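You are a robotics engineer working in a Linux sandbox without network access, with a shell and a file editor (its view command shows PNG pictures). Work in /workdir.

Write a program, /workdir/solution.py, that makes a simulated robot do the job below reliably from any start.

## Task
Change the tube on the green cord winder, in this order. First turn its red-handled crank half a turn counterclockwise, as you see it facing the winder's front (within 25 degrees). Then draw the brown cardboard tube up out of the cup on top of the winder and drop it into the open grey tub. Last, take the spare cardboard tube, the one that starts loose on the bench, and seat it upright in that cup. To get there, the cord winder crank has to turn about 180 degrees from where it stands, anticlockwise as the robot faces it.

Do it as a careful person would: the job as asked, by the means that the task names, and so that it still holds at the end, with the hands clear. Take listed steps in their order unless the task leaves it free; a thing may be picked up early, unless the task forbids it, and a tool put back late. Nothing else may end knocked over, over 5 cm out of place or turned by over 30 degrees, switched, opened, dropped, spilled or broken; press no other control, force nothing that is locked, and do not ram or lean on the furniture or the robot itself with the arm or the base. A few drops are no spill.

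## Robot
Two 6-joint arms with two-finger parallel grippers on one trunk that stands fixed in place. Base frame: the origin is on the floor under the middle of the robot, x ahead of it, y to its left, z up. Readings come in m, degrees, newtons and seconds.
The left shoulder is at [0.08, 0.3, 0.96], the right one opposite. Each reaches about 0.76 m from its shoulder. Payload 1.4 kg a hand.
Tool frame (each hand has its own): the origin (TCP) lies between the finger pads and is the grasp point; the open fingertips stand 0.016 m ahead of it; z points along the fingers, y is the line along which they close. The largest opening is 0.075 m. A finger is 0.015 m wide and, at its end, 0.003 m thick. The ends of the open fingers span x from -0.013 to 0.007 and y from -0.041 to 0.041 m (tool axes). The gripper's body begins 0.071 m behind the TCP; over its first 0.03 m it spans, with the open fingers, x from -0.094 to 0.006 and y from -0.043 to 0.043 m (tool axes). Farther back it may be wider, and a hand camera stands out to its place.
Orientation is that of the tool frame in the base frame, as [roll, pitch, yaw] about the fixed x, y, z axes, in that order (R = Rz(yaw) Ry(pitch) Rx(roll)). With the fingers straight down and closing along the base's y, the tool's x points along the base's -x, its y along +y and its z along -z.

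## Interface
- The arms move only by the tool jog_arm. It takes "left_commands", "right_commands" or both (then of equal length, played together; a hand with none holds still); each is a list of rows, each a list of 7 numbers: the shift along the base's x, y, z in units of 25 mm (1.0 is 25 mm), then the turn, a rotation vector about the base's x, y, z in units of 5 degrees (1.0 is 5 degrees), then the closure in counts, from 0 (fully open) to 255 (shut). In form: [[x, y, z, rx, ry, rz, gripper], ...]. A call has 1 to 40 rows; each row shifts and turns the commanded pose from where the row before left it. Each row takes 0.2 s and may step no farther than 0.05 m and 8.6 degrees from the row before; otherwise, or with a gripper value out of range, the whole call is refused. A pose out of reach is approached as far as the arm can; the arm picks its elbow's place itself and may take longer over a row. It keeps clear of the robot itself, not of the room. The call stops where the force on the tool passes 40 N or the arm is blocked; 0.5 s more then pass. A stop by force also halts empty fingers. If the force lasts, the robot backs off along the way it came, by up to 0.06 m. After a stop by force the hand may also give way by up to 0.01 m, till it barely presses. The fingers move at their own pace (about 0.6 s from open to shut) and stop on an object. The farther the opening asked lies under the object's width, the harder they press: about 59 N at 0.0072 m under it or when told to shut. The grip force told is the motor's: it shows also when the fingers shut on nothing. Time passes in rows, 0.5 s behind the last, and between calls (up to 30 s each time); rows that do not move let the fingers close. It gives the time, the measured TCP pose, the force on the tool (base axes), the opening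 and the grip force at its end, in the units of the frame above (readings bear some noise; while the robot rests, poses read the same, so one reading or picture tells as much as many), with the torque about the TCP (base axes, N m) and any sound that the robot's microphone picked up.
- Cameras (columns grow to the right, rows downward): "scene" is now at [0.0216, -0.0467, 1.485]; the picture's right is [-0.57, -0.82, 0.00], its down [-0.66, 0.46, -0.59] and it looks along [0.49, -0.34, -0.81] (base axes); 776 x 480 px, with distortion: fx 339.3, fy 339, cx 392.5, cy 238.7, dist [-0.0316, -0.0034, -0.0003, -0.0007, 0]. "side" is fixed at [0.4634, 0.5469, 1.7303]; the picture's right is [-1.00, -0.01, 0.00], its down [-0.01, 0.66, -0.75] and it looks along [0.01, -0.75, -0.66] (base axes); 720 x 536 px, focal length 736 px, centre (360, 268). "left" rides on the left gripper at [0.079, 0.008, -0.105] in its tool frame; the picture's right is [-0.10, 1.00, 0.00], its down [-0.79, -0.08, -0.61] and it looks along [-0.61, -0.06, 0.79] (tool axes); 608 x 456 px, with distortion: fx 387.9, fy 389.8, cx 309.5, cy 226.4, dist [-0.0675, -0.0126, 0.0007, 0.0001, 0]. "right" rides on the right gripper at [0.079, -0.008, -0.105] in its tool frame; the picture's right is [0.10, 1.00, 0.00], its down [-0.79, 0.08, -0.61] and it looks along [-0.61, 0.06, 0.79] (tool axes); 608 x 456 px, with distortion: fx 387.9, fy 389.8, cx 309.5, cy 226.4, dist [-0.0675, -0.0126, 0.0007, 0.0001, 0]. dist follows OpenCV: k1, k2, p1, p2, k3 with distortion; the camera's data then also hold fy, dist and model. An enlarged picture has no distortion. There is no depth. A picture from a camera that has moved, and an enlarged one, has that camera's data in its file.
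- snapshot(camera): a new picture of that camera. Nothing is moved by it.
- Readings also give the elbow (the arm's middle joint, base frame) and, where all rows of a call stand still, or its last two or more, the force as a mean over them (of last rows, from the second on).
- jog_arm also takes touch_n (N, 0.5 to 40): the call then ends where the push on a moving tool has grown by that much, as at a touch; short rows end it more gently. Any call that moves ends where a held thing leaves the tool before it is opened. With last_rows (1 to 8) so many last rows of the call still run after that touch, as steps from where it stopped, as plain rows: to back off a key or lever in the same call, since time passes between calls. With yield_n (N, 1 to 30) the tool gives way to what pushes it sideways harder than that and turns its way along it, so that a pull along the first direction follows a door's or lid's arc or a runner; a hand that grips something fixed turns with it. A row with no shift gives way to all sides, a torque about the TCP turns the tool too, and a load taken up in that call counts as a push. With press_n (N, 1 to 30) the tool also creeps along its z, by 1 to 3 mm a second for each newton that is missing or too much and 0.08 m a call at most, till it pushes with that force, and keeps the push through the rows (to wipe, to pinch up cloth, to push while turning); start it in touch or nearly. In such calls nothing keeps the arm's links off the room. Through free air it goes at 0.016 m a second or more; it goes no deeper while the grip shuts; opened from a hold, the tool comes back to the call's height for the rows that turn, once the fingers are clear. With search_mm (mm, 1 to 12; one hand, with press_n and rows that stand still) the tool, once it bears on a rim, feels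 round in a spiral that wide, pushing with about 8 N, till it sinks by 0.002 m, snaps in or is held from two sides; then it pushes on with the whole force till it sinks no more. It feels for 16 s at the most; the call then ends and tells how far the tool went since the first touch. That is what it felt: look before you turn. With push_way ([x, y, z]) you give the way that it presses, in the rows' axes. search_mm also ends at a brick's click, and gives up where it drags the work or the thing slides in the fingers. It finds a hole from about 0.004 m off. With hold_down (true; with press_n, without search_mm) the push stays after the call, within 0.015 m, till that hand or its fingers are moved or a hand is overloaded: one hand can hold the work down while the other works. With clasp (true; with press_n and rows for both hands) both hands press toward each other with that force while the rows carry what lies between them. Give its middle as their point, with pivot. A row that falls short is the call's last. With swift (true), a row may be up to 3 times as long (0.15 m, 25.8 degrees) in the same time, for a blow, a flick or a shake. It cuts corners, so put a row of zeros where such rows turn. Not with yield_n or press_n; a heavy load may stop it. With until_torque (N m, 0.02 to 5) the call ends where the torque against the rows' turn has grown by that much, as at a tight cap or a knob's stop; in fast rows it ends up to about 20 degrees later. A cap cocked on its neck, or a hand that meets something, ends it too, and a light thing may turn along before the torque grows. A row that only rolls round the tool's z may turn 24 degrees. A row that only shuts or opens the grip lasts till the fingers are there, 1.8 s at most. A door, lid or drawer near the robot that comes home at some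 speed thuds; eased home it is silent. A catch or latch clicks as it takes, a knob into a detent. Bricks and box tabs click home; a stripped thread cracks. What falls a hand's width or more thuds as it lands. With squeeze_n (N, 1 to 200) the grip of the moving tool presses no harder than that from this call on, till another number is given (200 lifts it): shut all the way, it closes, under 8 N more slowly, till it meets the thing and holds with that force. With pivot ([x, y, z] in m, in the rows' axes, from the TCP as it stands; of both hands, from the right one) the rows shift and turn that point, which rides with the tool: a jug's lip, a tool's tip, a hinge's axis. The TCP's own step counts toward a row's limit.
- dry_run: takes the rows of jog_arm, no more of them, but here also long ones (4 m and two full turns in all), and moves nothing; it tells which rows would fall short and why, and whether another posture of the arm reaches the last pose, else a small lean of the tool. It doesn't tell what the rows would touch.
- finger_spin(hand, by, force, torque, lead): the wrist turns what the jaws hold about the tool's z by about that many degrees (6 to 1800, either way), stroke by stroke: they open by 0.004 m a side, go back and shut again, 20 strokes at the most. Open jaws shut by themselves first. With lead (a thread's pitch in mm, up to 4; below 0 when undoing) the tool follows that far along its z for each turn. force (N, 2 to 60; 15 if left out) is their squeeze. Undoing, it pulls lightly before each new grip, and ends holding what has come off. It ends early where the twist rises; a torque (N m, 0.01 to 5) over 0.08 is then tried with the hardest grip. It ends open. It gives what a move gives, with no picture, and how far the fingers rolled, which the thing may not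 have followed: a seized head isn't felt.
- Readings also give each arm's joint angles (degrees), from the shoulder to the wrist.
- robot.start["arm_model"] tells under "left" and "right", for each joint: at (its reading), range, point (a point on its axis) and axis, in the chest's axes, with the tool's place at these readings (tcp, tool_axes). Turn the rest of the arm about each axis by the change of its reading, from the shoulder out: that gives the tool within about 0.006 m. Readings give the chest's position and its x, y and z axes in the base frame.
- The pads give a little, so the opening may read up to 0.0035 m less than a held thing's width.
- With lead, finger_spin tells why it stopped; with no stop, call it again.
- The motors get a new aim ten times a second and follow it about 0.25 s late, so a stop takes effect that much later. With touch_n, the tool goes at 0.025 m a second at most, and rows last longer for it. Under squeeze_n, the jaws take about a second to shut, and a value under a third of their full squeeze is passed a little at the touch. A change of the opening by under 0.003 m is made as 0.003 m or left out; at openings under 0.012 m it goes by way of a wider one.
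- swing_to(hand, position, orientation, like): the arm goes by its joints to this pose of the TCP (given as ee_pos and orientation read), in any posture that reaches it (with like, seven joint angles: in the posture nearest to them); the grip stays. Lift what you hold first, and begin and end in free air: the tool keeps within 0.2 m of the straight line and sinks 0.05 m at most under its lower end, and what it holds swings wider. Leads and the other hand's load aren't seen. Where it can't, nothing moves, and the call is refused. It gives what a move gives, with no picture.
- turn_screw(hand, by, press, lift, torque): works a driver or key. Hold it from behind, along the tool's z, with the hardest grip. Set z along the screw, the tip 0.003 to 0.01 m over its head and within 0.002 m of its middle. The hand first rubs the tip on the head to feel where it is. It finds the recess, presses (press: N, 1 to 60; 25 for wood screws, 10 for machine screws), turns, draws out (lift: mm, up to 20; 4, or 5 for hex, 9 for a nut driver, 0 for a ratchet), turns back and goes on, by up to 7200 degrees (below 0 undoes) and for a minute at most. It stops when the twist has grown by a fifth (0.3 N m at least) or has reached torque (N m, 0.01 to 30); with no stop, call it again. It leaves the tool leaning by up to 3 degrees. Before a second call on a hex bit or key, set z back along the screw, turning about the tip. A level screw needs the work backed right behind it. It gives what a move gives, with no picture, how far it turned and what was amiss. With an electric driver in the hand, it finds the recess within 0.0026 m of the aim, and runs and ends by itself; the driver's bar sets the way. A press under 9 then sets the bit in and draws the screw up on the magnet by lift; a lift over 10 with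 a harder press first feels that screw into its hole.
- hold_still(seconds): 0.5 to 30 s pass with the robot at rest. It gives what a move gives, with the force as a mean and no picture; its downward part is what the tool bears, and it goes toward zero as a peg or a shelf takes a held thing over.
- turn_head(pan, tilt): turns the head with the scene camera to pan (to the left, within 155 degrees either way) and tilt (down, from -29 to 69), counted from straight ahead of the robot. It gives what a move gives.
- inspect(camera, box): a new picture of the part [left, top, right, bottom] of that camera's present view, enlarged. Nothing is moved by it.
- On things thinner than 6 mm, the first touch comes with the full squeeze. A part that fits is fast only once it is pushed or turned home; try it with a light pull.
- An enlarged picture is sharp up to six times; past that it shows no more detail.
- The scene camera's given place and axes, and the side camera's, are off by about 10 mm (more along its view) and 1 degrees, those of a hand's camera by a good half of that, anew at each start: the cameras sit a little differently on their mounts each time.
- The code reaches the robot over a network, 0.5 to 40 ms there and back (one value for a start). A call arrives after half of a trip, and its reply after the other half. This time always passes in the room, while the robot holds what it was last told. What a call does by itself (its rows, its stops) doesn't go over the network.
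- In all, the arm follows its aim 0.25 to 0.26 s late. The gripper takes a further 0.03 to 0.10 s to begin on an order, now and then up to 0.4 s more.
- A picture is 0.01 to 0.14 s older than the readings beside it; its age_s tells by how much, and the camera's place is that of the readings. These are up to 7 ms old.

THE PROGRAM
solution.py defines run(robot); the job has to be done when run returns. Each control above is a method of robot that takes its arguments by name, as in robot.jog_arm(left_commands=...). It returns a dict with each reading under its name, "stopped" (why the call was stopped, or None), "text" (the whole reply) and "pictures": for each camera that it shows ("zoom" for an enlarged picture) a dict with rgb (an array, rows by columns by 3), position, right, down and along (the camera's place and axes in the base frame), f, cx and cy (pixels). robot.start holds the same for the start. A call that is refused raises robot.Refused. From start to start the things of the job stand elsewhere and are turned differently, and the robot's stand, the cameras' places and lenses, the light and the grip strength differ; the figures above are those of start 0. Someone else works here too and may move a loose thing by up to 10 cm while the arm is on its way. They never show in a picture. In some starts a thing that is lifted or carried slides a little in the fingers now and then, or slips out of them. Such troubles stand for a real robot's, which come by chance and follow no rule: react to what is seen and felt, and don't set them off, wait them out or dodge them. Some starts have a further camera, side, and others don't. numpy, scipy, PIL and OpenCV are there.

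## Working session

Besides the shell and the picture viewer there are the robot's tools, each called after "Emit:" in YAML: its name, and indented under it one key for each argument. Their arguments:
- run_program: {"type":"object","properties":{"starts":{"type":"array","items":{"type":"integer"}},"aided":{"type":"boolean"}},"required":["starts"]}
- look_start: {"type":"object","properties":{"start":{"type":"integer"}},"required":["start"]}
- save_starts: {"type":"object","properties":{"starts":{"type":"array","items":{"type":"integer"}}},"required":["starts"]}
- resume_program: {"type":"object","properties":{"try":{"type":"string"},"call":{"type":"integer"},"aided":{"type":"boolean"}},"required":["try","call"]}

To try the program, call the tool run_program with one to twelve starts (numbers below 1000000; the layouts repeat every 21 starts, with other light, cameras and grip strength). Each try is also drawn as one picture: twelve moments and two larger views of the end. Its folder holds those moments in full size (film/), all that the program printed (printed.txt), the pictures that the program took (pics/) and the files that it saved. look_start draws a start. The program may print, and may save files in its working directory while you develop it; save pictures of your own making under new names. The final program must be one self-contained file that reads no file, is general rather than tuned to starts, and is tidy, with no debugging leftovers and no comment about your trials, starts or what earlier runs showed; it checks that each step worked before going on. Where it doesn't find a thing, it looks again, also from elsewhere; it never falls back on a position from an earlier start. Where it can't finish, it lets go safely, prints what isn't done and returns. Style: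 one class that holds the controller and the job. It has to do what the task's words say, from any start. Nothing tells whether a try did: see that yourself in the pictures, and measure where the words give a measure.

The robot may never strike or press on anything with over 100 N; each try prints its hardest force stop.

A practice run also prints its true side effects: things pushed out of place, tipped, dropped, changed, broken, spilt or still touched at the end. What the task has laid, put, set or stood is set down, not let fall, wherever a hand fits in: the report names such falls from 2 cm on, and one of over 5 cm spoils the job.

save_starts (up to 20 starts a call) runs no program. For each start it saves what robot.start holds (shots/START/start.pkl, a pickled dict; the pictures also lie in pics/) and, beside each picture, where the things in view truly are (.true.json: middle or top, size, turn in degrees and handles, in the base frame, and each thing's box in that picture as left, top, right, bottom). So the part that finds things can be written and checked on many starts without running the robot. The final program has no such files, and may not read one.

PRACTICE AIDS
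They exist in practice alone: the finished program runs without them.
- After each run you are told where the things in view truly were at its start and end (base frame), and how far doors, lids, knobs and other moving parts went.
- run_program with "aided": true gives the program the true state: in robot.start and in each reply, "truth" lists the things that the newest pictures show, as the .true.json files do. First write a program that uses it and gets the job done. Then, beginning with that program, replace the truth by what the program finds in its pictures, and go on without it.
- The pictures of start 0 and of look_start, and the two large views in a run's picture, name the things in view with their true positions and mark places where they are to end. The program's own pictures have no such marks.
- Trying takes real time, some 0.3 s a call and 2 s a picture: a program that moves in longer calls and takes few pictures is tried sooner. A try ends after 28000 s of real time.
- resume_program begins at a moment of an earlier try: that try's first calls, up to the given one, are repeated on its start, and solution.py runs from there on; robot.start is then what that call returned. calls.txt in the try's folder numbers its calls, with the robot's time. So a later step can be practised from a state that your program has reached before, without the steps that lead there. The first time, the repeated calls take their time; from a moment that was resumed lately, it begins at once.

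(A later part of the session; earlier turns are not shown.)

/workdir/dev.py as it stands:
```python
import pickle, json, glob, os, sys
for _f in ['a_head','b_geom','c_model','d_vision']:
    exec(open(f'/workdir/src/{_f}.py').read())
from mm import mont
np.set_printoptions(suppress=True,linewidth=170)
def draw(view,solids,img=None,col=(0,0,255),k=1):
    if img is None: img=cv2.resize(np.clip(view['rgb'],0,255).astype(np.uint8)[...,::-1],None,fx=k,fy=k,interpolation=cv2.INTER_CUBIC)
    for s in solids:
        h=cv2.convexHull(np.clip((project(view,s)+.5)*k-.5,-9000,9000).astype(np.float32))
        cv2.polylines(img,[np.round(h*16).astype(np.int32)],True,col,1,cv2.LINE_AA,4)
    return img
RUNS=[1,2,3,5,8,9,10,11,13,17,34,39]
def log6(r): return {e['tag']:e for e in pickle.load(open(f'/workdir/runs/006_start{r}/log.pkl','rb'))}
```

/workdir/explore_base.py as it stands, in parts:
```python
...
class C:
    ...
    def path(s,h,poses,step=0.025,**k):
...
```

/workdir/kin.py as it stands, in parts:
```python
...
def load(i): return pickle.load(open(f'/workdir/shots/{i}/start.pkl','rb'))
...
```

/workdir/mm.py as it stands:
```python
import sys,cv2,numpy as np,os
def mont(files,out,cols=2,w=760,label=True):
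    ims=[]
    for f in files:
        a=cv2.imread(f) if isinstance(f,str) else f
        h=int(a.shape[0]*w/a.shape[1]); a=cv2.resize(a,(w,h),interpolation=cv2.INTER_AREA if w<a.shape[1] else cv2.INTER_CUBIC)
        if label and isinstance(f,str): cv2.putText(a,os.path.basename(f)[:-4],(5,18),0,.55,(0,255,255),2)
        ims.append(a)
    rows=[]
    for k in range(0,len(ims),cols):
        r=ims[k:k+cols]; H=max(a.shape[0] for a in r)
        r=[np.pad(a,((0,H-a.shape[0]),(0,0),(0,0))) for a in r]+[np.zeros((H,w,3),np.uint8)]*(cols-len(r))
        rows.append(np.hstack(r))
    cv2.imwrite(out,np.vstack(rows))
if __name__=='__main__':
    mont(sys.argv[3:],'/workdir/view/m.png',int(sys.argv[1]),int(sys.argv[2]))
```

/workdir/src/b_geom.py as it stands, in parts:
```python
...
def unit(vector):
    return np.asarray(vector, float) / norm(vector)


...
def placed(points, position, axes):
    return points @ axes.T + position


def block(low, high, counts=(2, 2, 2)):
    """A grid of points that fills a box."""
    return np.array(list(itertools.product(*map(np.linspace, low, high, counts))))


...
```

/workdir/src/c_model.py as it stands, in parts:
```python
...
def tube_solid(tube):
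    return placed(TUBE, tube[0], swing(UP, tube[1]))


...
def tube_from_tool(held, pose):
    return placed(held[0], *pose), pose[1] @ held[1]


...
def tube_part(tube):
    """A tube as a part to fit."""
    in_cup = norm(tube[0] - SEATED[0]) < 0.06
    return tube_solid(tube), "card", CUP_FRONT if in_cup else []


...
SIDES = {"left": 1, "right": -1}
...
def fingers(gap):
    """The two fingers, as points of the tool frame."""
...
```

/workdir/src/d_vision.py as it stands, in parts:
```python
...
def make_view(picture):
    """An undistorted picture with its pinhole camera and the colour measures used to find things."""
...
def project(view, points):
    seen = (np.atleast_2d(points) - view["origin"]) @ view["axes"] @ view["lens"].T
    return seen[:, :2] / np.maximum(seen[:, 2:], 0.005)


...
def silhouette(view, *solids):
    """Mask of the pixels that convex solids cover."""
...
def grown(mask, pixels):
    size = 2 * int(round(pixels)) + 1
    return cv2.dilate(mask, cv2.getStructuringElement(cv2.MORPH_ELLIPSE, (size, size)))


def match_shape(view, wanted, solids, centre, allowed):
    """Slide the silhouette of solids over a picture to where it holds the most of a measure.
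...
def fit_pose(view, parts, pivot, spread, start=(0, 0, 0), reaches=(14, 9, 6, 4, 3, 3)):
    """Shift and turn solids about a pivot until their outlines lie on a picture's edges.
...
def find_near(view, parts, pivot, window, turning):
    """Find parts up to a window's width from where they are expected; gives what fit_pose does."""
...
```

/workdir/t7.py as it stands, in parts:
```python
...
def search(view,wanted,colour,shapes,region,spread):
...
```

Emit:
run_program:
  starts: [107,109,114,116]

```text
start 107: the program ran to its end; ended at 190 s after 126 calls; force stops 0; side effects: none; picture: runs/008_start107/film.png
truly, at the start (base frame, m): cord winder crank middle [0.611, -0.1, 0.997], turned to -0.0 degrees (shut 0.0, open 360.0); cardboard core middle [0.69, -0.1, 1.051], turned 180.0 degrees; tag tub middle [0.632, 0.199, 0.89], turned -156.0 degrees; cardboard core middle [0.568, -0.023, 0.895], turned -56.0 degrees; cord winder cup seat top [0.69, -0.1, 1.015], turned -90.0 degrees; cord winder cup middle [0.69, -0.1, 1.021], turned to -0.0 degrees (shut 0.0, open 360.0); ticket printer clear key middle [0.799, -0.439, 0.928], slid to -0.0 (shut 0.0, open 0.002); bare screen middle [0.8, 0.45, 0.871], turned -90.0 degrees; ticket printer zero key middle [0.799, -0.46, 0.928], slid to -0.0 (shut 0.0, open 0.002); ticket printer seven key middle [0.813, -0.439, 0.941], slid to -0.0 (shut 0.0, open 0.002); ticket printer ok key middle [0.799, -0.481, 0.928], slid to -0.0 (shut 0.0, open 0.002); ticket printer eight key middle [0.813, -0.46, 0.941], slid to -0.0 (shut 0.0, open 0.002)
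truly, at the end (base frame, m): cord winder crank middle [0.611, -0.102, 0.933], turned to -182.8 degrees (shut 0.0, open 360.0); cardboard core middle [0.623, 0.183, 0.899], turned 9.0 degrees; tag tub middle [0.632, 0.199, 0.89], turned -156.0 degrees; cardboard core middle [0.69, -0.1, 1.051], turned -22.0 degrees; cord winder cup seat top [0.69, -0.1, 1.015], turned 81.0 degrees
truly, parts that move: cord winder crank turns from 0 (shut) to 360 (open) degrees: -0 at the start, -183 to -0 on the way, -182.8 at the end; cord winder cup turns from 0 (shut) to 360 (open) degrees: -0 at the start, -548.9 to -0 on the way, -548.5 at the end; ticket printer clear key slides from 0 (shut) to 2 (open) mm: -0 at the start, -0 to -0 on the way, -0 at the end; ticket printer zero key slides from 0 (shut) to 2 (open) mm: -0 at the start, -0 to -0 on the way, -0 at the end; ticket printer seven key slides from 0 (shut) to 2 (open) mm: -0 at the start, -0 to -0 on the way, -0 at the end; ticket printer ok key slides from 0 (shut) to 2 (open) mm: -0 at the start, -0 to -0 on the way, -0 at the end; ticket printer eight key slides from 0 (shut) to 2 (open) mm: -0 at the start, -0 to -0 on the way, -0 at the end; ticket printer four key slides from 0 (shut) to 2 (open) mm: -0 at the start, -0 to -0 on the way, -0 at the end
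Done: drawing the arms back
Done: finding the things
Done: turning the crank
Looking again: the old tube is not where it was
Done: dropping the old tube into the tub
Done: seating the spare tube

start 109: the program ran to its end; ended at 187 s after 161 calls; force stops 0; side effects: none; picture: runs/008_start109/film.png
truly, at the start (base frame, m): cord winder crank middle [0.561, -0.15, 0.997], turned to -0.0 degrees (shut 0.0, open 360.0); cardboard core middle [0.64, -0.15, 1.051], turned 180.0 degrees; tag tub middle [0.695, 0.127, 0.89], turned 114.0 degrees; cardboard core middle [0.595, -0.004, 0.895], turned -99.0 degrees; cord winder cup seat top [0.64, -0.15, 1.015], turned -90.0 degrees; cord winder cup middle [0.64, -0.15, 1.021], turned to -0.0 degrees (shut 0.0, open 360.0); bare screen middle [0.75, 0.4, 0.871], turned -90.0 degrees; ticket printer clear key middle [0.749, -0.489, 0.928], slid to -0.0 (shut 0.0, open 0.002); ticket printer zero key middle [0.749, -0.51, 0.928], slid to -0.0 (shut 0.0, open 0.002); ticket printer seven key middle [0.763, -0.489, 0.941], slid to -0.0 (shut 0.0, open 0.002); ticket printer ok key middle [0.749, -0.531, 0.928], slid to -0.0 (shut 0.0, open 0.002); ticket printer eight key middle [0.763, -0.51, 0.941], slid to -0.0 (shut 0.0, open 0.002); ticket printer four key middle [0.777, -0.489, 0.954], slid to -0.0 (shut 0.0, open 0.002); cone of draw cord middle [0.79, -0.121, 0.933], turned 180.0 degrees; ticket printer nine key middle [0.763, -0.531, 0.941], slid to -0.0 (shut 0.0, open 0.002); ticket printer five key middle [0.777, -0.51, 0.954], slid to -0.0 (shut 0.0, open 0.002)
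truly, at the end (base frame, m): cord winder crank middle [0.561, -0.15, 0.933], turned to -180.1 degrees (shut 0.0, open 360.0); cardboard core middle [0.634, 0.002, 0.895], turned -6.0 degrees; tag tub middle [0.695, 0.127, 0.89], turned 114.0 degrees; cardboard core middle [0.595, -0.004, 0.895], turned -99.0 degrees; cord winder cup seat top [0.64, -0.15, 1.015], turned 90.0 degrees; cord winder cup middle [0.64, -0.15, 1.021], turned to -540.3 degrees (shut 0.0, open 360.0)
truly, parts that move: cord winder crank turns from 0 (shut) to 360 (open) degrees: -0 at the start, -180.6 to -0 on the way, -180.1 at the end; cord winder cup turns from 0 (shut) to 360 (open) degrees: -0 at the start, -541.9 to -0 on the way, -540.3 at the end; ticket printer clear key slides from 0 (shut) to 2 (open) mm: -0 at the start, -0 to -0 on the way, -0 at the end; ticket printer zero key slides from 0 (shut) to 2 (open) mm: -0 at the start, -0 to -0 on the way, -0 at the end; ticket printer seven key slides from 0 (shut) to 2 (open) mm: -0 at the start, -0 to -0 on the way, -0 at the end; ticket printer ok key slides from 0 (shut) to 2 (open) mm: -0 at the start, -0 to -0 on the way, -0 at the end; ticket printer eight key slides from 0 (shut) to 2 (open) mm: -0 at the start, -0 to -0 on the way, -0 at the end; ticket printer four key slides from 0 (shut) to 2 (open) mm: -0 at the start, -0 to -0 on the way, -0 at the end
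Done: drawing the arms back
Done: finding the things
Done: turning the crank
Looking again: the old tube is not where it was
Looking again: the crank, the tub or a tube is not to be seen
Looking again: the crank, the tub or a tube is not to be seen
Looking again: no hand can get at the old tube
Looking again: the crank, the tub or a tube is not to be seen
Looking again: the crank, the tub or a tube is not to be seen
Looking again: the crank, the tub or a tube is not to be seen
Looking again: the crank, the tub or a tube is not to be seen
Not done: dropping the old tube into the tub; seating the spare tube

start 114: the program ran to its end; ended at 180 s after 124 calls; force stops 0; side effects: none; picture: runs/008_start114/film.png
truly, at the start (base frame, m): cord winder crank middle [0.561, -0.2, 0.997], turned to -0.0 degrees (shut 0.0, open 360.0); cardboard core middle [0.64, -0.2, 1.051], turned 180.0 degrees; tag tub middle [0.747, 0.086, 0.89], turned 119.0 degrees; cardboard core middle [0.707, -0.051, 0.895], turned 17.0 degrees; cord winder cup seat top [0.64, -0.2, 1.015], turned -90.0 degrees; cord winder cup middle [0.64, -0.2, 1.021], turned to -0.0 degrees (shut 0.0, open 360.0); bare screen middle [0.75, 0.35, 0.871], turned -90.0 degrees; cone of draw cord middle [0.79, -0.178, 0.933], turned -180.0 degrees; ticket printer clear key middle [0.749, -0.539, 0.928], slid to -0.0 (shut 0.0, open 0.002); ticket printer zero key middle [0.749, -0.56, 0.928], slid to -0.0 (shut 0.0, open 0.002); ticket printer seven key middle [0.763, -0.539, 0.941], slid to -0.0 (shut 0.0, open 0.002)
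truly, at the end (base frame, m): cord winder crank middle [0.561, -0.2, 0.933], turned to -179.8 degrees (shut 0.0, open 360.0); cardboard core middle [0.733, 0.087, 0.899], turned 18.0 degrees; tag tub middle [0.747, 0.086, 0.89], turned 118.0 degrees; cardboard core middle [0.639, -0.201, 1.051], turned 19.0 degrees; cord winder cup seat top [0.64, -0.2, 1.015], turned 91.0 degrees; cord winder cup middle [0.64, -0.2, 1.021], turned to -539.3 degrees (shut 0.0, open 360.0)
truly, parts that move: cord winder crank turns from 0 (shut) to 360 (open) degrees: -0 at the start, -179.8 to -0 on the way, -179.8 at the end; cord winder cup turns from 0 (shut) to 360 (open) degrees: -0 at the start, -539.3 to -0 on the way, -539.3 at the end; ticket printer clear key slides from 0 (shut) to 2 (open) mm: -0 at the start, -0 to -0 on the way, -0 at the end; ticket printer zero key slides from 0 (shut) to 2 (open) mm: -0 at the start, -0 to -0 on the way, -0 at the end; ticket printer seven key slides from 0 (shut) to 2 (open) mm: -0 at the start, -0 to -0 on the way, -0 at the end; ticket printer four key slides from 0 (shut) to 2 (open) mm: -0 at the start, -0 to -0 on the way, -0 at the end; ticket printer one key slides from 0 (shut) to 2 (open) mm: -0 at the start, -0 to -0 on the way, -0 at the end; ticket printer eight key slides from 0 (shut) to 2 (open) mm: -0 at the start, -0 to -0 on the way, -0 at the end
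Done: drawing the arms back
Done: finding the things
Done: turning the crank
Done: dropping the old tube into the tub
Done: seating the spare tube

start 116: the program ran to its end; ended at 158 s after 118 calls; force stops 0; side effects: none; picture: runs/008_start116/film.png
truly, at the start (base frame, m): cord winder crank middle [0.511, -0.25, 0.997], turned to -0.0 degrees (shut 0.0, open 360.0); cardboard core middle [0.59, -0.25, 1.051], turned 180.0 degrees; tag tub middle [0.651, -0.03, 0.89], turned -50.0 degrees; cardboard core middle [0.493, -0.23, 0.895], turned 68.0 degrees; cord winder cup seat top [0.59, -0.25, 1.015], turned -90.0 degrees; cord winder cup middle [0.59, -0.25, 1.021], turned to -0.0 degrees (shut 0.0, open 360.0); bare screen middle [0.7, 0.3, 0.871], turned -90.0 degrees; cone of draw cord middle [0.713, -0.25, 0.933], turned -180.0 degrees; ticket printer clear key middle [0.699, -0.589, 0.928], slid to -0.0 (shut 0.0, open 0.002); ticket printer seven key middle [0.713, -0.589, 0.941], slid to -0.0 (shut 0.0, open 0.002); ticket printer zero key middle [0.699, -0.61, 0.928], slid to -0.0 (shut 0.0, open 0.002); ticket printer four key middle [0.727, -0.589, 0.954], slid to -0.0 (shut 0.0, open 0.002); ticket printer eight key middle [0.713, -0.61, 0.941], slid to -0.0 (shut 0.0, open 0.002); ticket printer ok key middle [0.699, -0.631, 0.928], slid to -0.0 (shut 0.0, open 0.002)
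truly, at the end (base frame, m): cord winder crank middle [0.511, -0.249, 0.933], turned to -178.1 degrees (shut 0.0, open 360.0); cardboard core middle [0.627, -0.039, 0.899], turned 19.0 degrees; tag tub middle [0.651, -0.03, 0.89], turned -51.0 degrees; cardboard core middle [0.588, -0.25, 1.051], turned 84.0 degrees; cord winder cup seat top [0.59, -0.25, 1.015], turned 96.0 degrees; cord winder cup middle [0.59, -0.25, 1.021], turned to -534.4 degrees (shut 0.0, open 360.0)
truly, parts that move: cord winder crank turns from 0 (shut) to 360 (open) degrees: -0 at the start, -178.1 to 0.1 on the way, -178.1 at the end; cord winder cup turns from 0 (shut) to 360 (open) degrees: -0 at the start, -534.4 to 0.3 on the way, -534.4 at the end; ticket printer clear key slides from 0 (shut) to 2 (open) mm: -0 at the start, -0 to -0 on the way, -0 at the end; ticket printer seven key slides from 0 (shut) to 2 (open) mm: -0 at the start, -0 to -0 on the way, -0 at the end; ticket printer zero key slides from 0 (shut) to 2 (open) mm: -0 at the start, -0 to -0 on the way, -0 at the end; ticket printer four key slides from 0 (shut) to 2 (open) mm: -0 at the start, -0 to -0 on the way, -0 at the end; ticket printer eight key slides from 0 (shut) to 2 (open) mm: -0 at the start, -0 to -0 on the way, -0 at the end; ticket printer ok key slides from 0 (shut) to 2 (open) mm: -0 at the start, -0 to -0 on the way, -0 at the end
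Done: drawing the arms back
Done: finding the things
Done: turning the crank
Done: dropping the old tube into the tub
Done: seating the spare tube
```

```bash
cd /workdir && awk '$1>55' runs/008_start109/dev.txt | grep -v 'register' | cut -c1-175 | head -70; echo; grep -B6 -A3 RAISE runs/008_start107/dev.txt | cut -c1-175
```

```text
 58.1 jog n18 [-103   -3   42] h0 d24 r-18 err [-4 -4 -1] F[-4 -4  1] gap 21.5  
 58.8 jog n1 [-102   -2   42] h0 d24 r-17 err [-4 -6 -1] F[-8 -4  2] gap 21.5  
 59.5 jog n1 [-102   -3   42] h0 d24 r-17 err [ 0 -2  0] F[ 5  2 -1] gap 21.5  
 61.1 jog n2 [-102   -4   42] h0 d24 r-17 err [ 0 -2  0] F[1 0 0] gap 56.4  
 62.8 jog n6 [-166   -3   39] h1 d25 r-17 err [ 1  0 -3] F[ 6  4 -1] gap 56.4  
 62.8 stroke == done right None 
 62.8 plan_route [-166   -3   39] > [-350 -270  223] > [-350 -270  223] 
 66.6 jog n16 [-351 -270  221] h0 d25 r1 err [-1  1 -3] F[ 0  4 -4] gap 56.4  
 66.6 survey crank 180.3 tub [ 57. 278.] 114 old [  1.   -0.7 191.2][ 0. -0.  1.] spare [-46.6 146.6  35. ][0. 0. 1.] 
 66.6 survey crank 180.3 tub [ 57. 278.] 114 old [  1.   -0.7 191.2][ 0. -0.  1.] spare [-46.7 146.8  35. ][0. 0. 1.] 
 66.6 plan_route [-351 -270  221] > [-55 -15 221] > [-55 -15 221] 
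 73.4 jog n17 [-56 -16 223] h14 d23 r0 err [-1 -2  2] F[-7 -2 -3] gap 74.9  
 73.4   fit 14 find_near<align q0.98 [-4.7 -0.5  0.1] [-0.4 -0.1 -0. ]
 75.0 jog n5 [  1  -2 210] h14 d23 r0 err [-2 -2  4] F[-8 -3 -4] gap 74.9  
 75.0   fit 15 find_near<align q0.59 [-0.6 -1.1 12.6] [-0.2 -0.   0. ]
 75.0 RAISE in align RuntimeError('the old tube is not where it was') None ['chest axes: [[1.0, 0.0, 0.0], [0.0, 1.0, 0.0], [0.0, 0.0, 1.0]]', 'head pan, tilt: [-0.1, 45.0]']
 76.8 jog n6 [-54 -15 217] h14 d24 r0 err [ 2  0 -4] F[6 2 2] gap 74.9  
 76.8 plan_route [-54 -15 217] > [-345 -270  223] > [-345 -270  223] 
 80.7 jog n17 [-345 -270  220] h0 d25 r2 err [ 0  0 -3] F[ 1  2 -3] gap 74.9  
 80.7 survey crank 180.3 tub [ 57. 278.] 114 old [  1.   -0.7 191.2][ 0. -0.  1.] spare [-46.8 146.7  35. ][0. 0. 1.] 
 80.7 plan_route [-345 -270  220] > [-55 -15 221] > [-55 -15 221] 
 87.0 jog n17 [-57 -16 224] h14 d23 r-0 err [-1 -1  3] F[-7 -3 -5] gap 74.9  
 87.0   fit 17 find_near<align q0.97 [-0.3 -0.1 -0.5] [ 0.  -0.2 -0. ]
 88.8 jog n6 [  2  -1 211] h14 d23 r-0 err [-1  0  5] F[-7 -3 -3] gap 74.9  
 88.8   fit 18 find_near<align q0.58 [ 0.  -1.9 -0. ] [-0.2  0.  -0. ]
 90.3 creep [  3   0 206] h14 d23 r0 off [-0.2  0.4 -0. ] cmd [ 1  0 -9] 
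 94.7 jog n3 [  3   0 205] h14 d23 r0 err [-1  0  7] F[1 0 2] gap 28.1  
 97.5 creep [  3   0 252] h14 d23 r0 off [0.1 0.1 0.4] cmd [ 1  1 -4] 
 97.5   fit 19 find_near<check_held q0.50 [  2.2   0.6 -11.5] [ 0.1  0.  -0. ]
 97.5   fit 19 find_near<check_held q0.42 [  7.1   1.8 -11.1] [ 0.3 -0.5 -0. ]
 97.5   fit 19 find_near<check_held q0.42 [-3.3 -0.8 -8.2] [-0.2  0.6 -0.1]
 97.5   fit 19 find_near<check_held q0.50 [19.2  4.3 -2.4] [ 0.8  1.3 -0.6]
 97.5   fit 19 find_near<check_held q0.35 [ -6.5  -1.5 -11.9] [-0.9  0.4 -0.5]
 97.5 check_held [13.3  0.1  3.5][-0.92 -0.   -0.39] slide 0.0 foot [  1.1  -0.2 203. ] 
 97.5 pick == done right None cpu1.8
 97.5 drop_into_tub == done right False 
 97.5 plan_spot (array([-0.01,  0.15,  0.  ]), True) 
 97.5 plan_route [-46 -12 292] > [ -5 151 150] > [ -5 151  70] cpu1.8
104.2 jog n16 [ -5 150  80] h9 d27 r0 err [ 0 -1  9] F[5 3 2] gap 28.1  
104.2   fit 20 find_near<check_held q0.38 [-7.9  8.3 -9.6] [-0.6 -0.2  0. ]
104.2   fit 20 find_near<check_held q0.37 [ -9.8   6.5 -10. ] [-3.7 -2.1  1.4]
104.2   fit 20 find_near<check_held q0.37 [ -6.8   9.9 -10.6] [3.  1.2 0.6]
104.2   fit 20 find_near<check_held q0.38 [-16.2   2.8  -9.4] [-6.8 -1.3  4.5]
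104.2   fit 20 find_near<check_held q0.38 [ -9.6   9.7 -18.6] [5.4 3.5 3.1]
104.2 check_held [13.3  0.1  3.5][-0.92 -0.   -0.39] slide 0.0 foot [ -9.7 149.   31.3] 
105.2 jog n1 [ -5 150  71] h9 d27 r0 err [ 0 -1 10] F[-3 -2  2] gap 28.1  
105.2   fit 21 find_near<check_held q0.34 [-8.8  8.1 -8.7] [-0.4 -0.3  0. ]
105.2   fit 21 find_near<check_held q0.32 [-7.8  7.6 -9.1] [-3.7 -1.8  1.3]
105.2   fit 21 find_near<check_held q0.38 [-15.    6.4  -8.3] [3.3 0.8 0.7]
105.2   fit 21 find_near<check_held q0.31 [-13.8   4.   -5.3] [-6.8 -1.2  4.4]
105.2   fit 21 find_near<check_held q0.37 [-12.3   8.6  -6.1] [5.2 3.8 2.9]
105.2 check_held [13.3  0.1  3.5][-0.92 -0.   -0.39] slide 0.0 foot [ -9.5 149.4  22.3] 
109.9 creep [ -1 152  51] h8 d24 r1 off [3.3 1.4 3.3] cmd [ -6  -2 -21] 
111.0 jog n2 [ -4 150  43] h8 d25 r1 err [ 3  0 13] F[ 0 -1  0] gap 56.1  
112.8 jog n6 [-58 141  58] h9 d27 r-0 err [ 1 -1 -5] F[ 6  4 -2] gap 56.1  
112.8 set_down == done right None cpu3.3
112.8 plan_route [-107  134   58] > [-345 -268  224] > [-345 -268  224] 
117.8 jog n22 [-346 -269  222] h0 d25 r2 err [-1 -1 -2] F[ 0  4 -6] gap 56.1  
126.8 RAISE in survey RuntimeError('the crank, the tub or a tube is not to be seen') None ['chest axes: [[1.0, 0.0, 0.0], [0.0, 1.0, 0.0], [0.0, 0.0, 1.0]]', 'head pan, tilt: 
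137.3 RAISE in survey RuntimeError('the crank, the tub or a tube is not to be seen') None ['chest axes: [[1.0, 0.0, 0.0], [0.0, 1.0, 0.0], [0.0, 0.0, 1.0]]', 'head pan, tilt: 
137.3   fit 42 find_on_bench<find_tubes q0.59 [0.4 0.5 0. ] [ 0.   0.  -2.6]
145.0   fit 48 find_on_bench<find_tubes q0.54 [7.7 1.7 0. ] [ 0.  -0.   0.7]
145.0 survey crank 180.1 tub [ 56. 278.] 114 old [-113.6 -523.9   14.9][0.76 0.65 0.  ] spare [-46.2 147.2  35. ][0. 0. 1.] cpu5.0
145.0 RAISE in pick RuntimeError('no hand can get at the old tube') None ['chest axes: [[1.0, 0.0, 0.0], [0.0, 1.0, 0.0], [0.0, 0.0, 1.0]]', 'head pan, tilt: [-21.0, 45.0]']
155.9 RAISE in survey RuntimeError('the crank, the tub or a tube is not to be seen') None ['chest axes: [[1.0, 0.0, 0.0], [0.0, 1.0, 0.0], [0.0, 0.0, 1.0]]', 'head pan, tilt: 
166.7 RAISE in survey RuntimeError('the crank, the tub or a tube is not to be seen') None ['chest axes: [[1.0, 0.0, 0.0], [0.0, 1.0, 0.0], [0.0, 0.0, 1.0]]', 'head pan, tilt: 
171.2   fit 72 find_on_bench<find_tubes q0.59 [0.7 0.3 0. ] [0.  0.  0.8]
177.0 RAISE in survey RuntimeError('the crank, the tub or a tube is not to be seen') None ['chest axes: [[1.0, 0.0, 0.0], [0.0, 1.0, 0.0], [0.0, 0.0, 1.0]]', 'head pan, tilt: 
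181.1   fit 82 find_on_bench<find_tubes q0.59 [7.1 2.2 0. ] [-0.  -0.  -3.9]
187.1 RAISE in survey RuntimeError('the crank, the tub or a tube is not to be seen') None ['chest axes: [[1.0, 0.0, 0.0], [0.0, 1.0, 0.0], [0.0, 0.0, 1.0]]', 'head pan, tilt: 

 98.8 jog n19 [-379 -327  197] h0 d27 r-3 err [ 1 -2 -3] F[ 1  3 -5] gap 56.2  
 98.8 survey crank 182.9 tub [-58. 300.] 23 old [  0.9  -0.1 191.2][-0.  0.  1.] spare [-57.6 151.4  35. ][0. 0. 1.] 
 98.8 survey crank 182.9 tub [-57. 300.] 23 old [  1.   -0.1 191.3][-0.  0.  1.] spare [-57.5 151.4  35. ][0. 0. 1.] 
 98.8 plan_route [-379 -327  197] > [-54 -18 221] > [-54 -18 221] 
107.6 jog n19 [-54 -25 225] h18 d15 r-0 err [ 0 -6  4] F[-8 -3 -3] gap 74.9  
107.6   fit 20 find_near<align q0.32 [0.6 0.5 0. ] [-0.3 -0.2  0. ]
107.6 RAISE in align RuntimeError('the old tube is not where it was') None ['chest axes: [[1.0, 0.0, 0.0], [0.0, 1.0, 0.0], [0.0, 0.0, 1.0]]', 'head pan, tilt: [-0.1, 45.1]']
107.6 plan_route [-54 -25 225] > [-380 -325  200] > [-380 -325  200] 
112.1 jog n19 [-377 -328  196] h0 d27 r-3 err [ 3 -3 -4] F[ 2  2 -3] gap 74.9  
112.1 survey crank 182.9 tub [-57. 300.] 23 old [  1.   -0.1 191.3][-0.  0.  1.] spare [-57.6 151.4  35. ][0. 0. 1.] 
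```

```bash
cd /workdir && R=runs/008_start109; python3 mm.py 3 520 $R/v014.jpg $R/v015.jpg $R/v019.jpg $R/v020.jpg $R/v022.jpg runs/008_start107/v020.jpg runs/008_start107/v022.jpg runs/008_start107/v023.jpg runs/008_start107/v024.jpg; grep 'fit.*\(align\|held\)' runs/008_start107/dev.txt | cut -c1-100 | tail -22
```

```text
172.7   fit 33 find_near<check_held q0.40 [ 6.5  2.3 -9.5] [ 0.7 -0.3 -0.2]
172.7   fit 33 find_near<check_held q0.53 [-3.8 -1.1 -9.5] [0.  1.2 0.2]
172.7   fit 33 find_near<check_held q0.41 [11.1  4.6 -8. ] [-3.6 -2.   2.1]
172.7   fit 33 find_near<check_held q0.46 [-5.6 -1.7 -4.8] [3.5 1.8 2.4]
172.7   fit 34 sight_held<new q1.00 [-4.9  0.4 -0.1] [ 0.2 -0.1  0. ]
176.2   fit 35 find_near<check_held q0.55 [  1.4   0.3 -11.8] [ 0.1 -0.2  0. ]
176.2   fit 35 find_near<check_held q0.51 [  6.4   2.  -11.6] [-0.  -1.1  0. ]
176.2   fit 35 find_near<check_held q0.45 [ -3.7  -1.4 -11. ] [-0.4  0.8  0. ]
176.2   fit 35 find_near<check_held q0.58 [17.4  7.  -4.7] [-3.1  0.2  1.5]
176.2   fit 35 find_near<check_held q0.35 [ 3.8  3.3 -4.9] [1.7 1.3 1.4]
176.2   fit 36 sight_held<new q0.98 [-0.5  1.4 -0. ] [ 0.2 -0.1  0. ]
178.1   fit 37 find_near<check_held q0.59 [  1.3   0.8 -14.4] [ 0.1 -0.2  0. ]
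178.1   fit 37 find_near<check_held q0.45 [  5.7   2.3 -12.9] [ 0.3 -0.6 -0. ]
178.1   fit 37 find_near<check_held q0.48 [-4.4 -1.2 -7.5] [-0.4  0.9  0. ]
178.1   fit 37 find_near<check_held q0.65 [16.2  7.2 -4.6] [-2.9 -1.6  1.6]
178.1   fit 37 find_near<check_held q0.44 [ -2.2   0.3 -10.7] [3.4 1.7 2.4]
178.1   fit 38 sight_held<new q0.98 [0.5 1.  0. ] [ 0.1  0.1 -0. ]
182.2   fit 39 find_near<check_held q0.19 [-12.8  -7.   19. ] [ 0.2 -0.5 -0. ]
182.2   fit 39 find_near<check_held q0.19 [-12.9  -7.1  19.2] [ 0.4 -0.9 -0. ]
182.2   fit 39 find_near<check_held q0.64 [-4.9 -1.4  0.2] [-0.1  0.3  0. ]
182.2   fit 39 find_near<check_held q0.43 [10.9  4.1  5.4] [-0.  -1.8  0.6]
182.2   fit 39 find_near<check_held q0.38 [ -3.1  -0.8 -12.4] [-0.6  0.1 -0.2]
```

View /workdir/view/m.png

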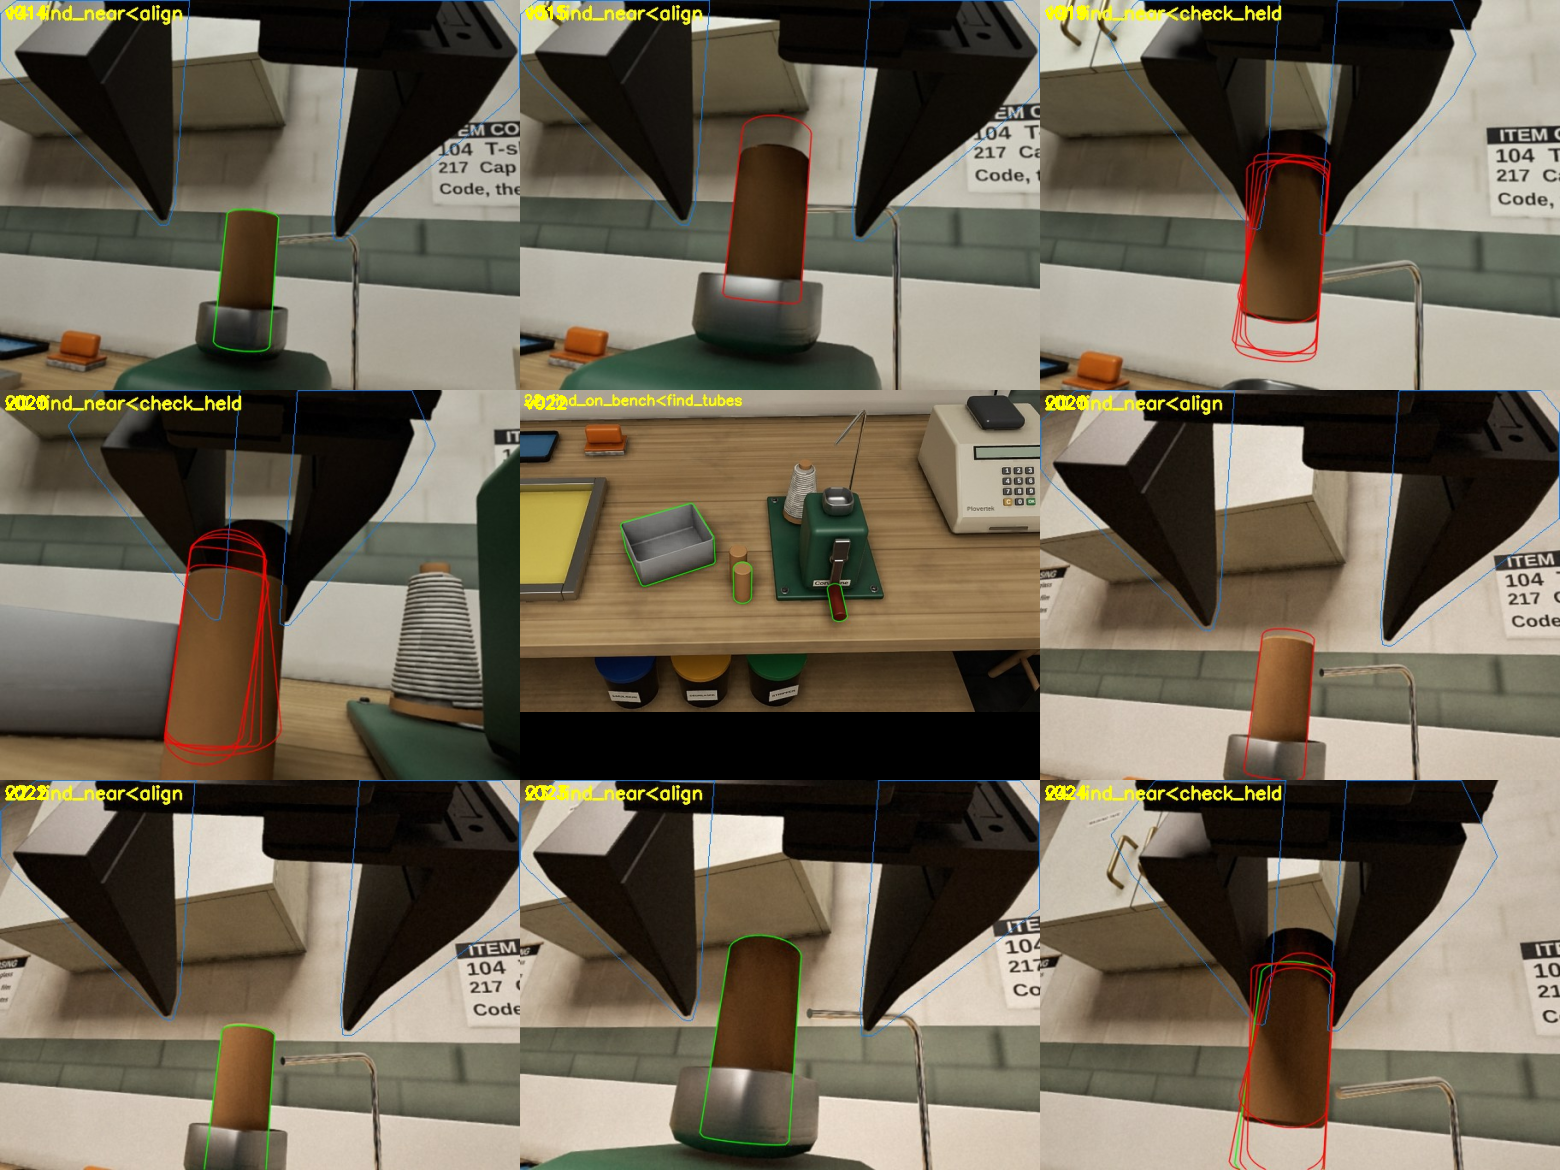

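```bash
cd /workdir && cat > hv.py <<'EOF'
from dev import *
def load_pic(run,n):
    fs=sorted(f for f in glob.glob(f'/workdir/runs/{run}/pics/*.png') if not os.path.basename(f).startswith('000_'))
    f=fs[n-1]; d=json.load(open(f[:-4]+'.json')); d['rgb']=cv2.imread(f)[...,::-1].copy(); return d,f
EOF
ls runs/008_start109/pics | sed -n 9,60p | grep png | tr '\n' ' '; cat runs/008_start109/pics/$(ls runs/008_start109/pics | grep right.json | sed -n 3p) | tr -d ' \n' | cut -c1-500
```

```text
005_scene.png 007_scene.png 008_zoom.png 009_zoom.png 010_right.png 012_right.png 015_right.png 017_zoom.png 020_right.png 035_zoom.png 038_right.png 051_zoom.png 052_zoom.png 055_right.png 057_right.png 061_zoom.png 064_right.png 066_right.png 075_right.png 078_right.png 080_right.png 092_zoom.png 094_scene.png 095_zoom.png 096_zoom.png 098_scene.png {"position":[0.1813,-0.4279,1.0253],"right":[-0.021,0.9947,-0.1011],"down":[-0.4339,0.082,0.8972],"along":[0.9008,0.0627,0.4298],"f":387.9,"cx":309.5,"cy":226.4,"fy":389.8,"dist":[-0.0675,-0.0126,0.0007,0.0001,0],"model":"radial","age_s":0.025}
```

```bash
cd /workdir && cat > t20.py <<'EOF'
from hv import *
L=[('008_start109',15),('008_start109',19),('008_start109',20),('008_start107',20),('008_start107',39),('007_start105',22),('007_start105',23),('008_start114',21)]
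rows=[]
for r,n in L:
    d,f=load_pic(r,n); v=make_view(d)
    if v['rgb'].shape[1]!=608: print('skip',r,n); continue
    red,green,blue=cv2.split(np.log(cv2.GaussianBlur(v['rgb'],(0,0),.9)+10))
    sat=np.clip((red-blue),0,1); warm=np.clip((red-green)*2,0,1)
    g=lambda a:np.dstack([np.uint8(np.clip(a,0,1)*255)]*3)
    ims=[np.uint8(np.clip(v['rgb'][...,::-1],0,255)),g((v['card']+.06)/.36),g(sat),g(warm)]
    rows.append(np.vstack([cv2.resize(i[::-1,::-1][60:,170:470],None,fx=.62,fy=.62,interpolation=cv2.INTER_AREA) for i in ims]))
cv2.imwrite('view/m.png',np.hstack(rows))
EOF
python3 t20.py
```

```text
(no output)
```

View /workdir/view/m.png

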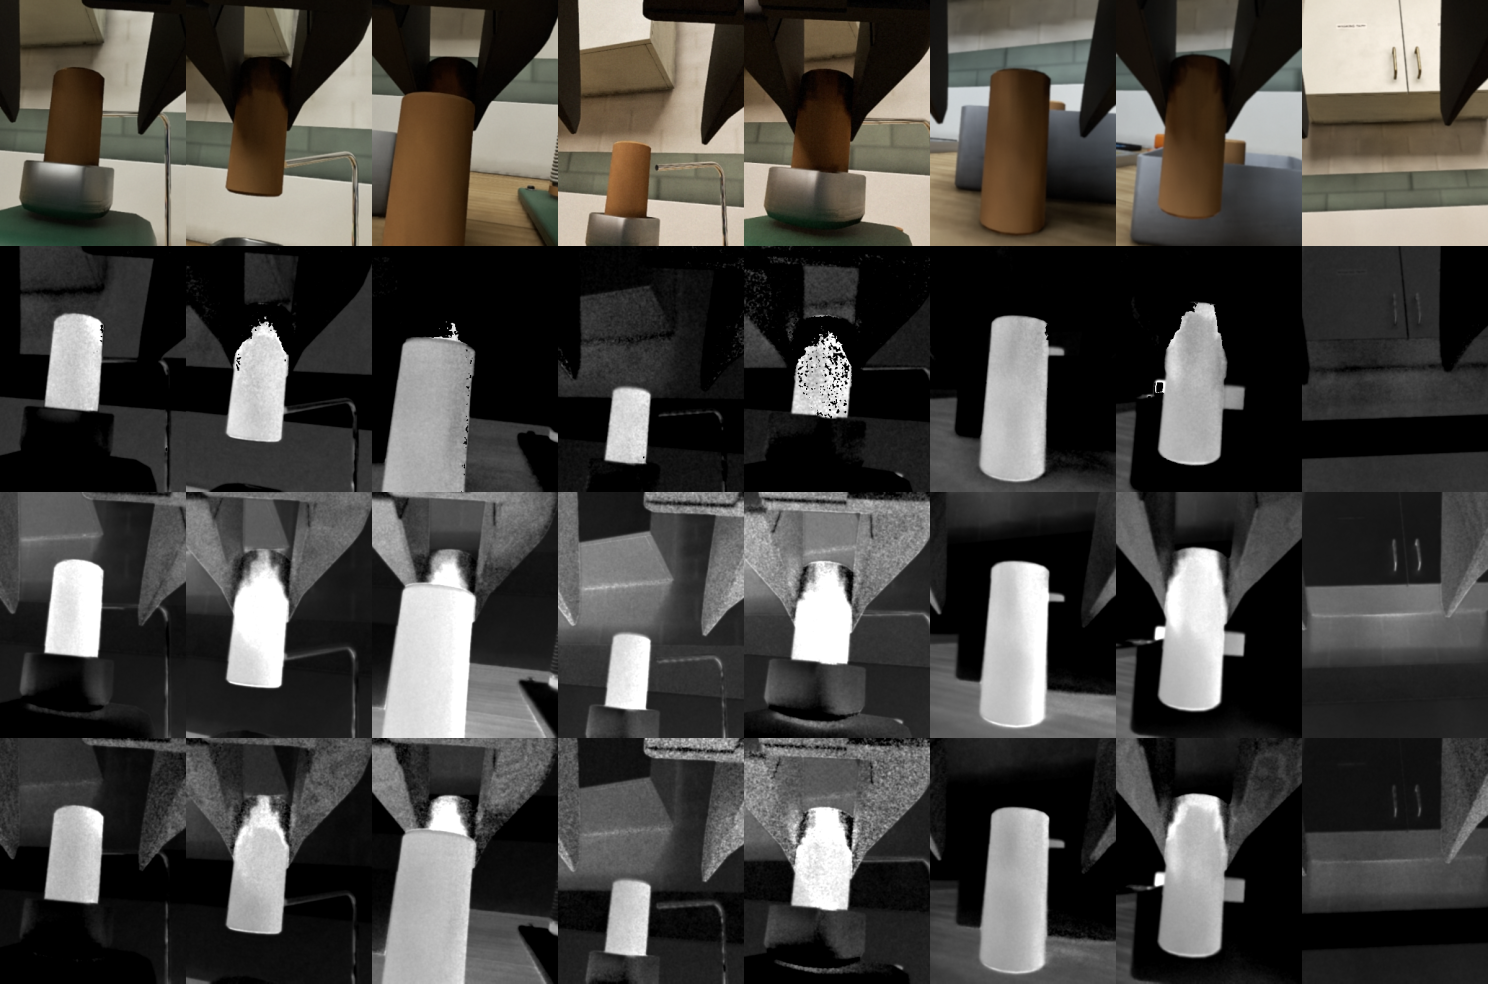

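```bash
cd /workdir && cat >> hv.py <<'EOF'
import re
def hand_cases(run):
    """(n, kind, view, tube) for the hand-camera tube fits of a run, rebuilt from its log."""
    V={e['n']:e for e in pickle.load(open(f'/workdir/runs/{run}/views.pkl','rb'))}
    lines=open(f'/workdir/runs/{run}/dev.txt').read().split('\n'); mount={}; tubes={}; gap=.075; seen=set(); k=0
    nums=lambda s:np.array([float(x) for x in re.findall(r'-?\d+\.?\d*',s)])
    for i,l in enumerate(lines):
        if 'calibrate_hand' in l and 'RAISE' not in l: mount['left' if 'right' in mount else 'right']=nums(l.split('hand')[1])[:3]/1e3
        if ' survey crank' in l: tubes={m[0]:(nums(m[1])/1e3,unit(nums(m[2]))) for m in re.findall(r'(old|spare) (\[.*?\])(\[.*?\])',l)}
        m=re.search(r'gap (\d+\.\d)',l)
        if m: gap=float(m[1])/1e3
        m=re.search(r'fit (\d+) find_near<(\w+)',l)
        if not m or int(m[1]) in seen: continue
        n=int(m[1]); seen.add(n); d,f=load_pic(run,n); hand='left' if 'left' in f else 'right'; s=SIDES[hand]
        v=make_view(d); v['origin'],v['axes']=V[n]['origin'],V[n]['axes']
        Rc=Rotation.from_matrix(np.column_stack([[-.1*s,1,0],[-.79,-.08*s,-.61],[-.61,-.06*s,.79]])).as_matrix()
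        R=v['axes']@Rc.T; p=v['origin']-R@(np.array([.079,.008*s,-.105])+mount[hand])
        v['hidden']=grown(silhouette(v,*(placed(x,p,R) for x in fingers(gap))),2)
        if m[2]=='align':
            t=min(tubes.values(),key=lambda t:norm(t[0]-p))
            if norm(t[0]-p)>.08 or abs(R[2,1])>.12 or p[0]<-.15 and .09<p[2]<.18: continue
        else:
            l2=next(x for x in lines[i:] if ' check_held [' in x); a=nums(l2.split('check_held')[1]); t=tube_from_tool((a[:3]/1e3,unit(a[3:6])),(p,R))
        yield n,m[2],v,t,(p,R)
EOF
cat > t21.py <<'EOF'
from hv import *
for n,kind,v,t,pose in hand_cases('008_start107'):
    if n!=20: continue
    print(t); r=find_near(v,[tube_part(t)],pose[0],.02,1.5); print(r)
    solid=tube_solid(t); c=solid.mean(0); sc,px=match_shape(v,v['card'],[solid],c,silhouette(v,block(c-.02,c+.02))); print(sc,px,project(v,c))
    print(fit_pose(v,[tube_part(t)],pose[0],[.01]*3+[1.5]*3))
EOF
python3 t21.py
```

```text
(array([ 0.001 , -0.0001,  0.1913]), array([-0.,  0.,  1.]))
(array([0.00049674, 0.00055339, 0.00000043]), array([-0.70237256, -0.31260231,  0.00378426]), np.float64(0.6063829787234043))
0.1838417649269104 [320. 136.] [[324.7238222   93.16841889]]
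(array([ 0.00054103,  0.00044839, -0.00500839]), array([-0.69269302, -0.5108453 ,  0.00634638]), np.float64(0.9894736842105263))
```

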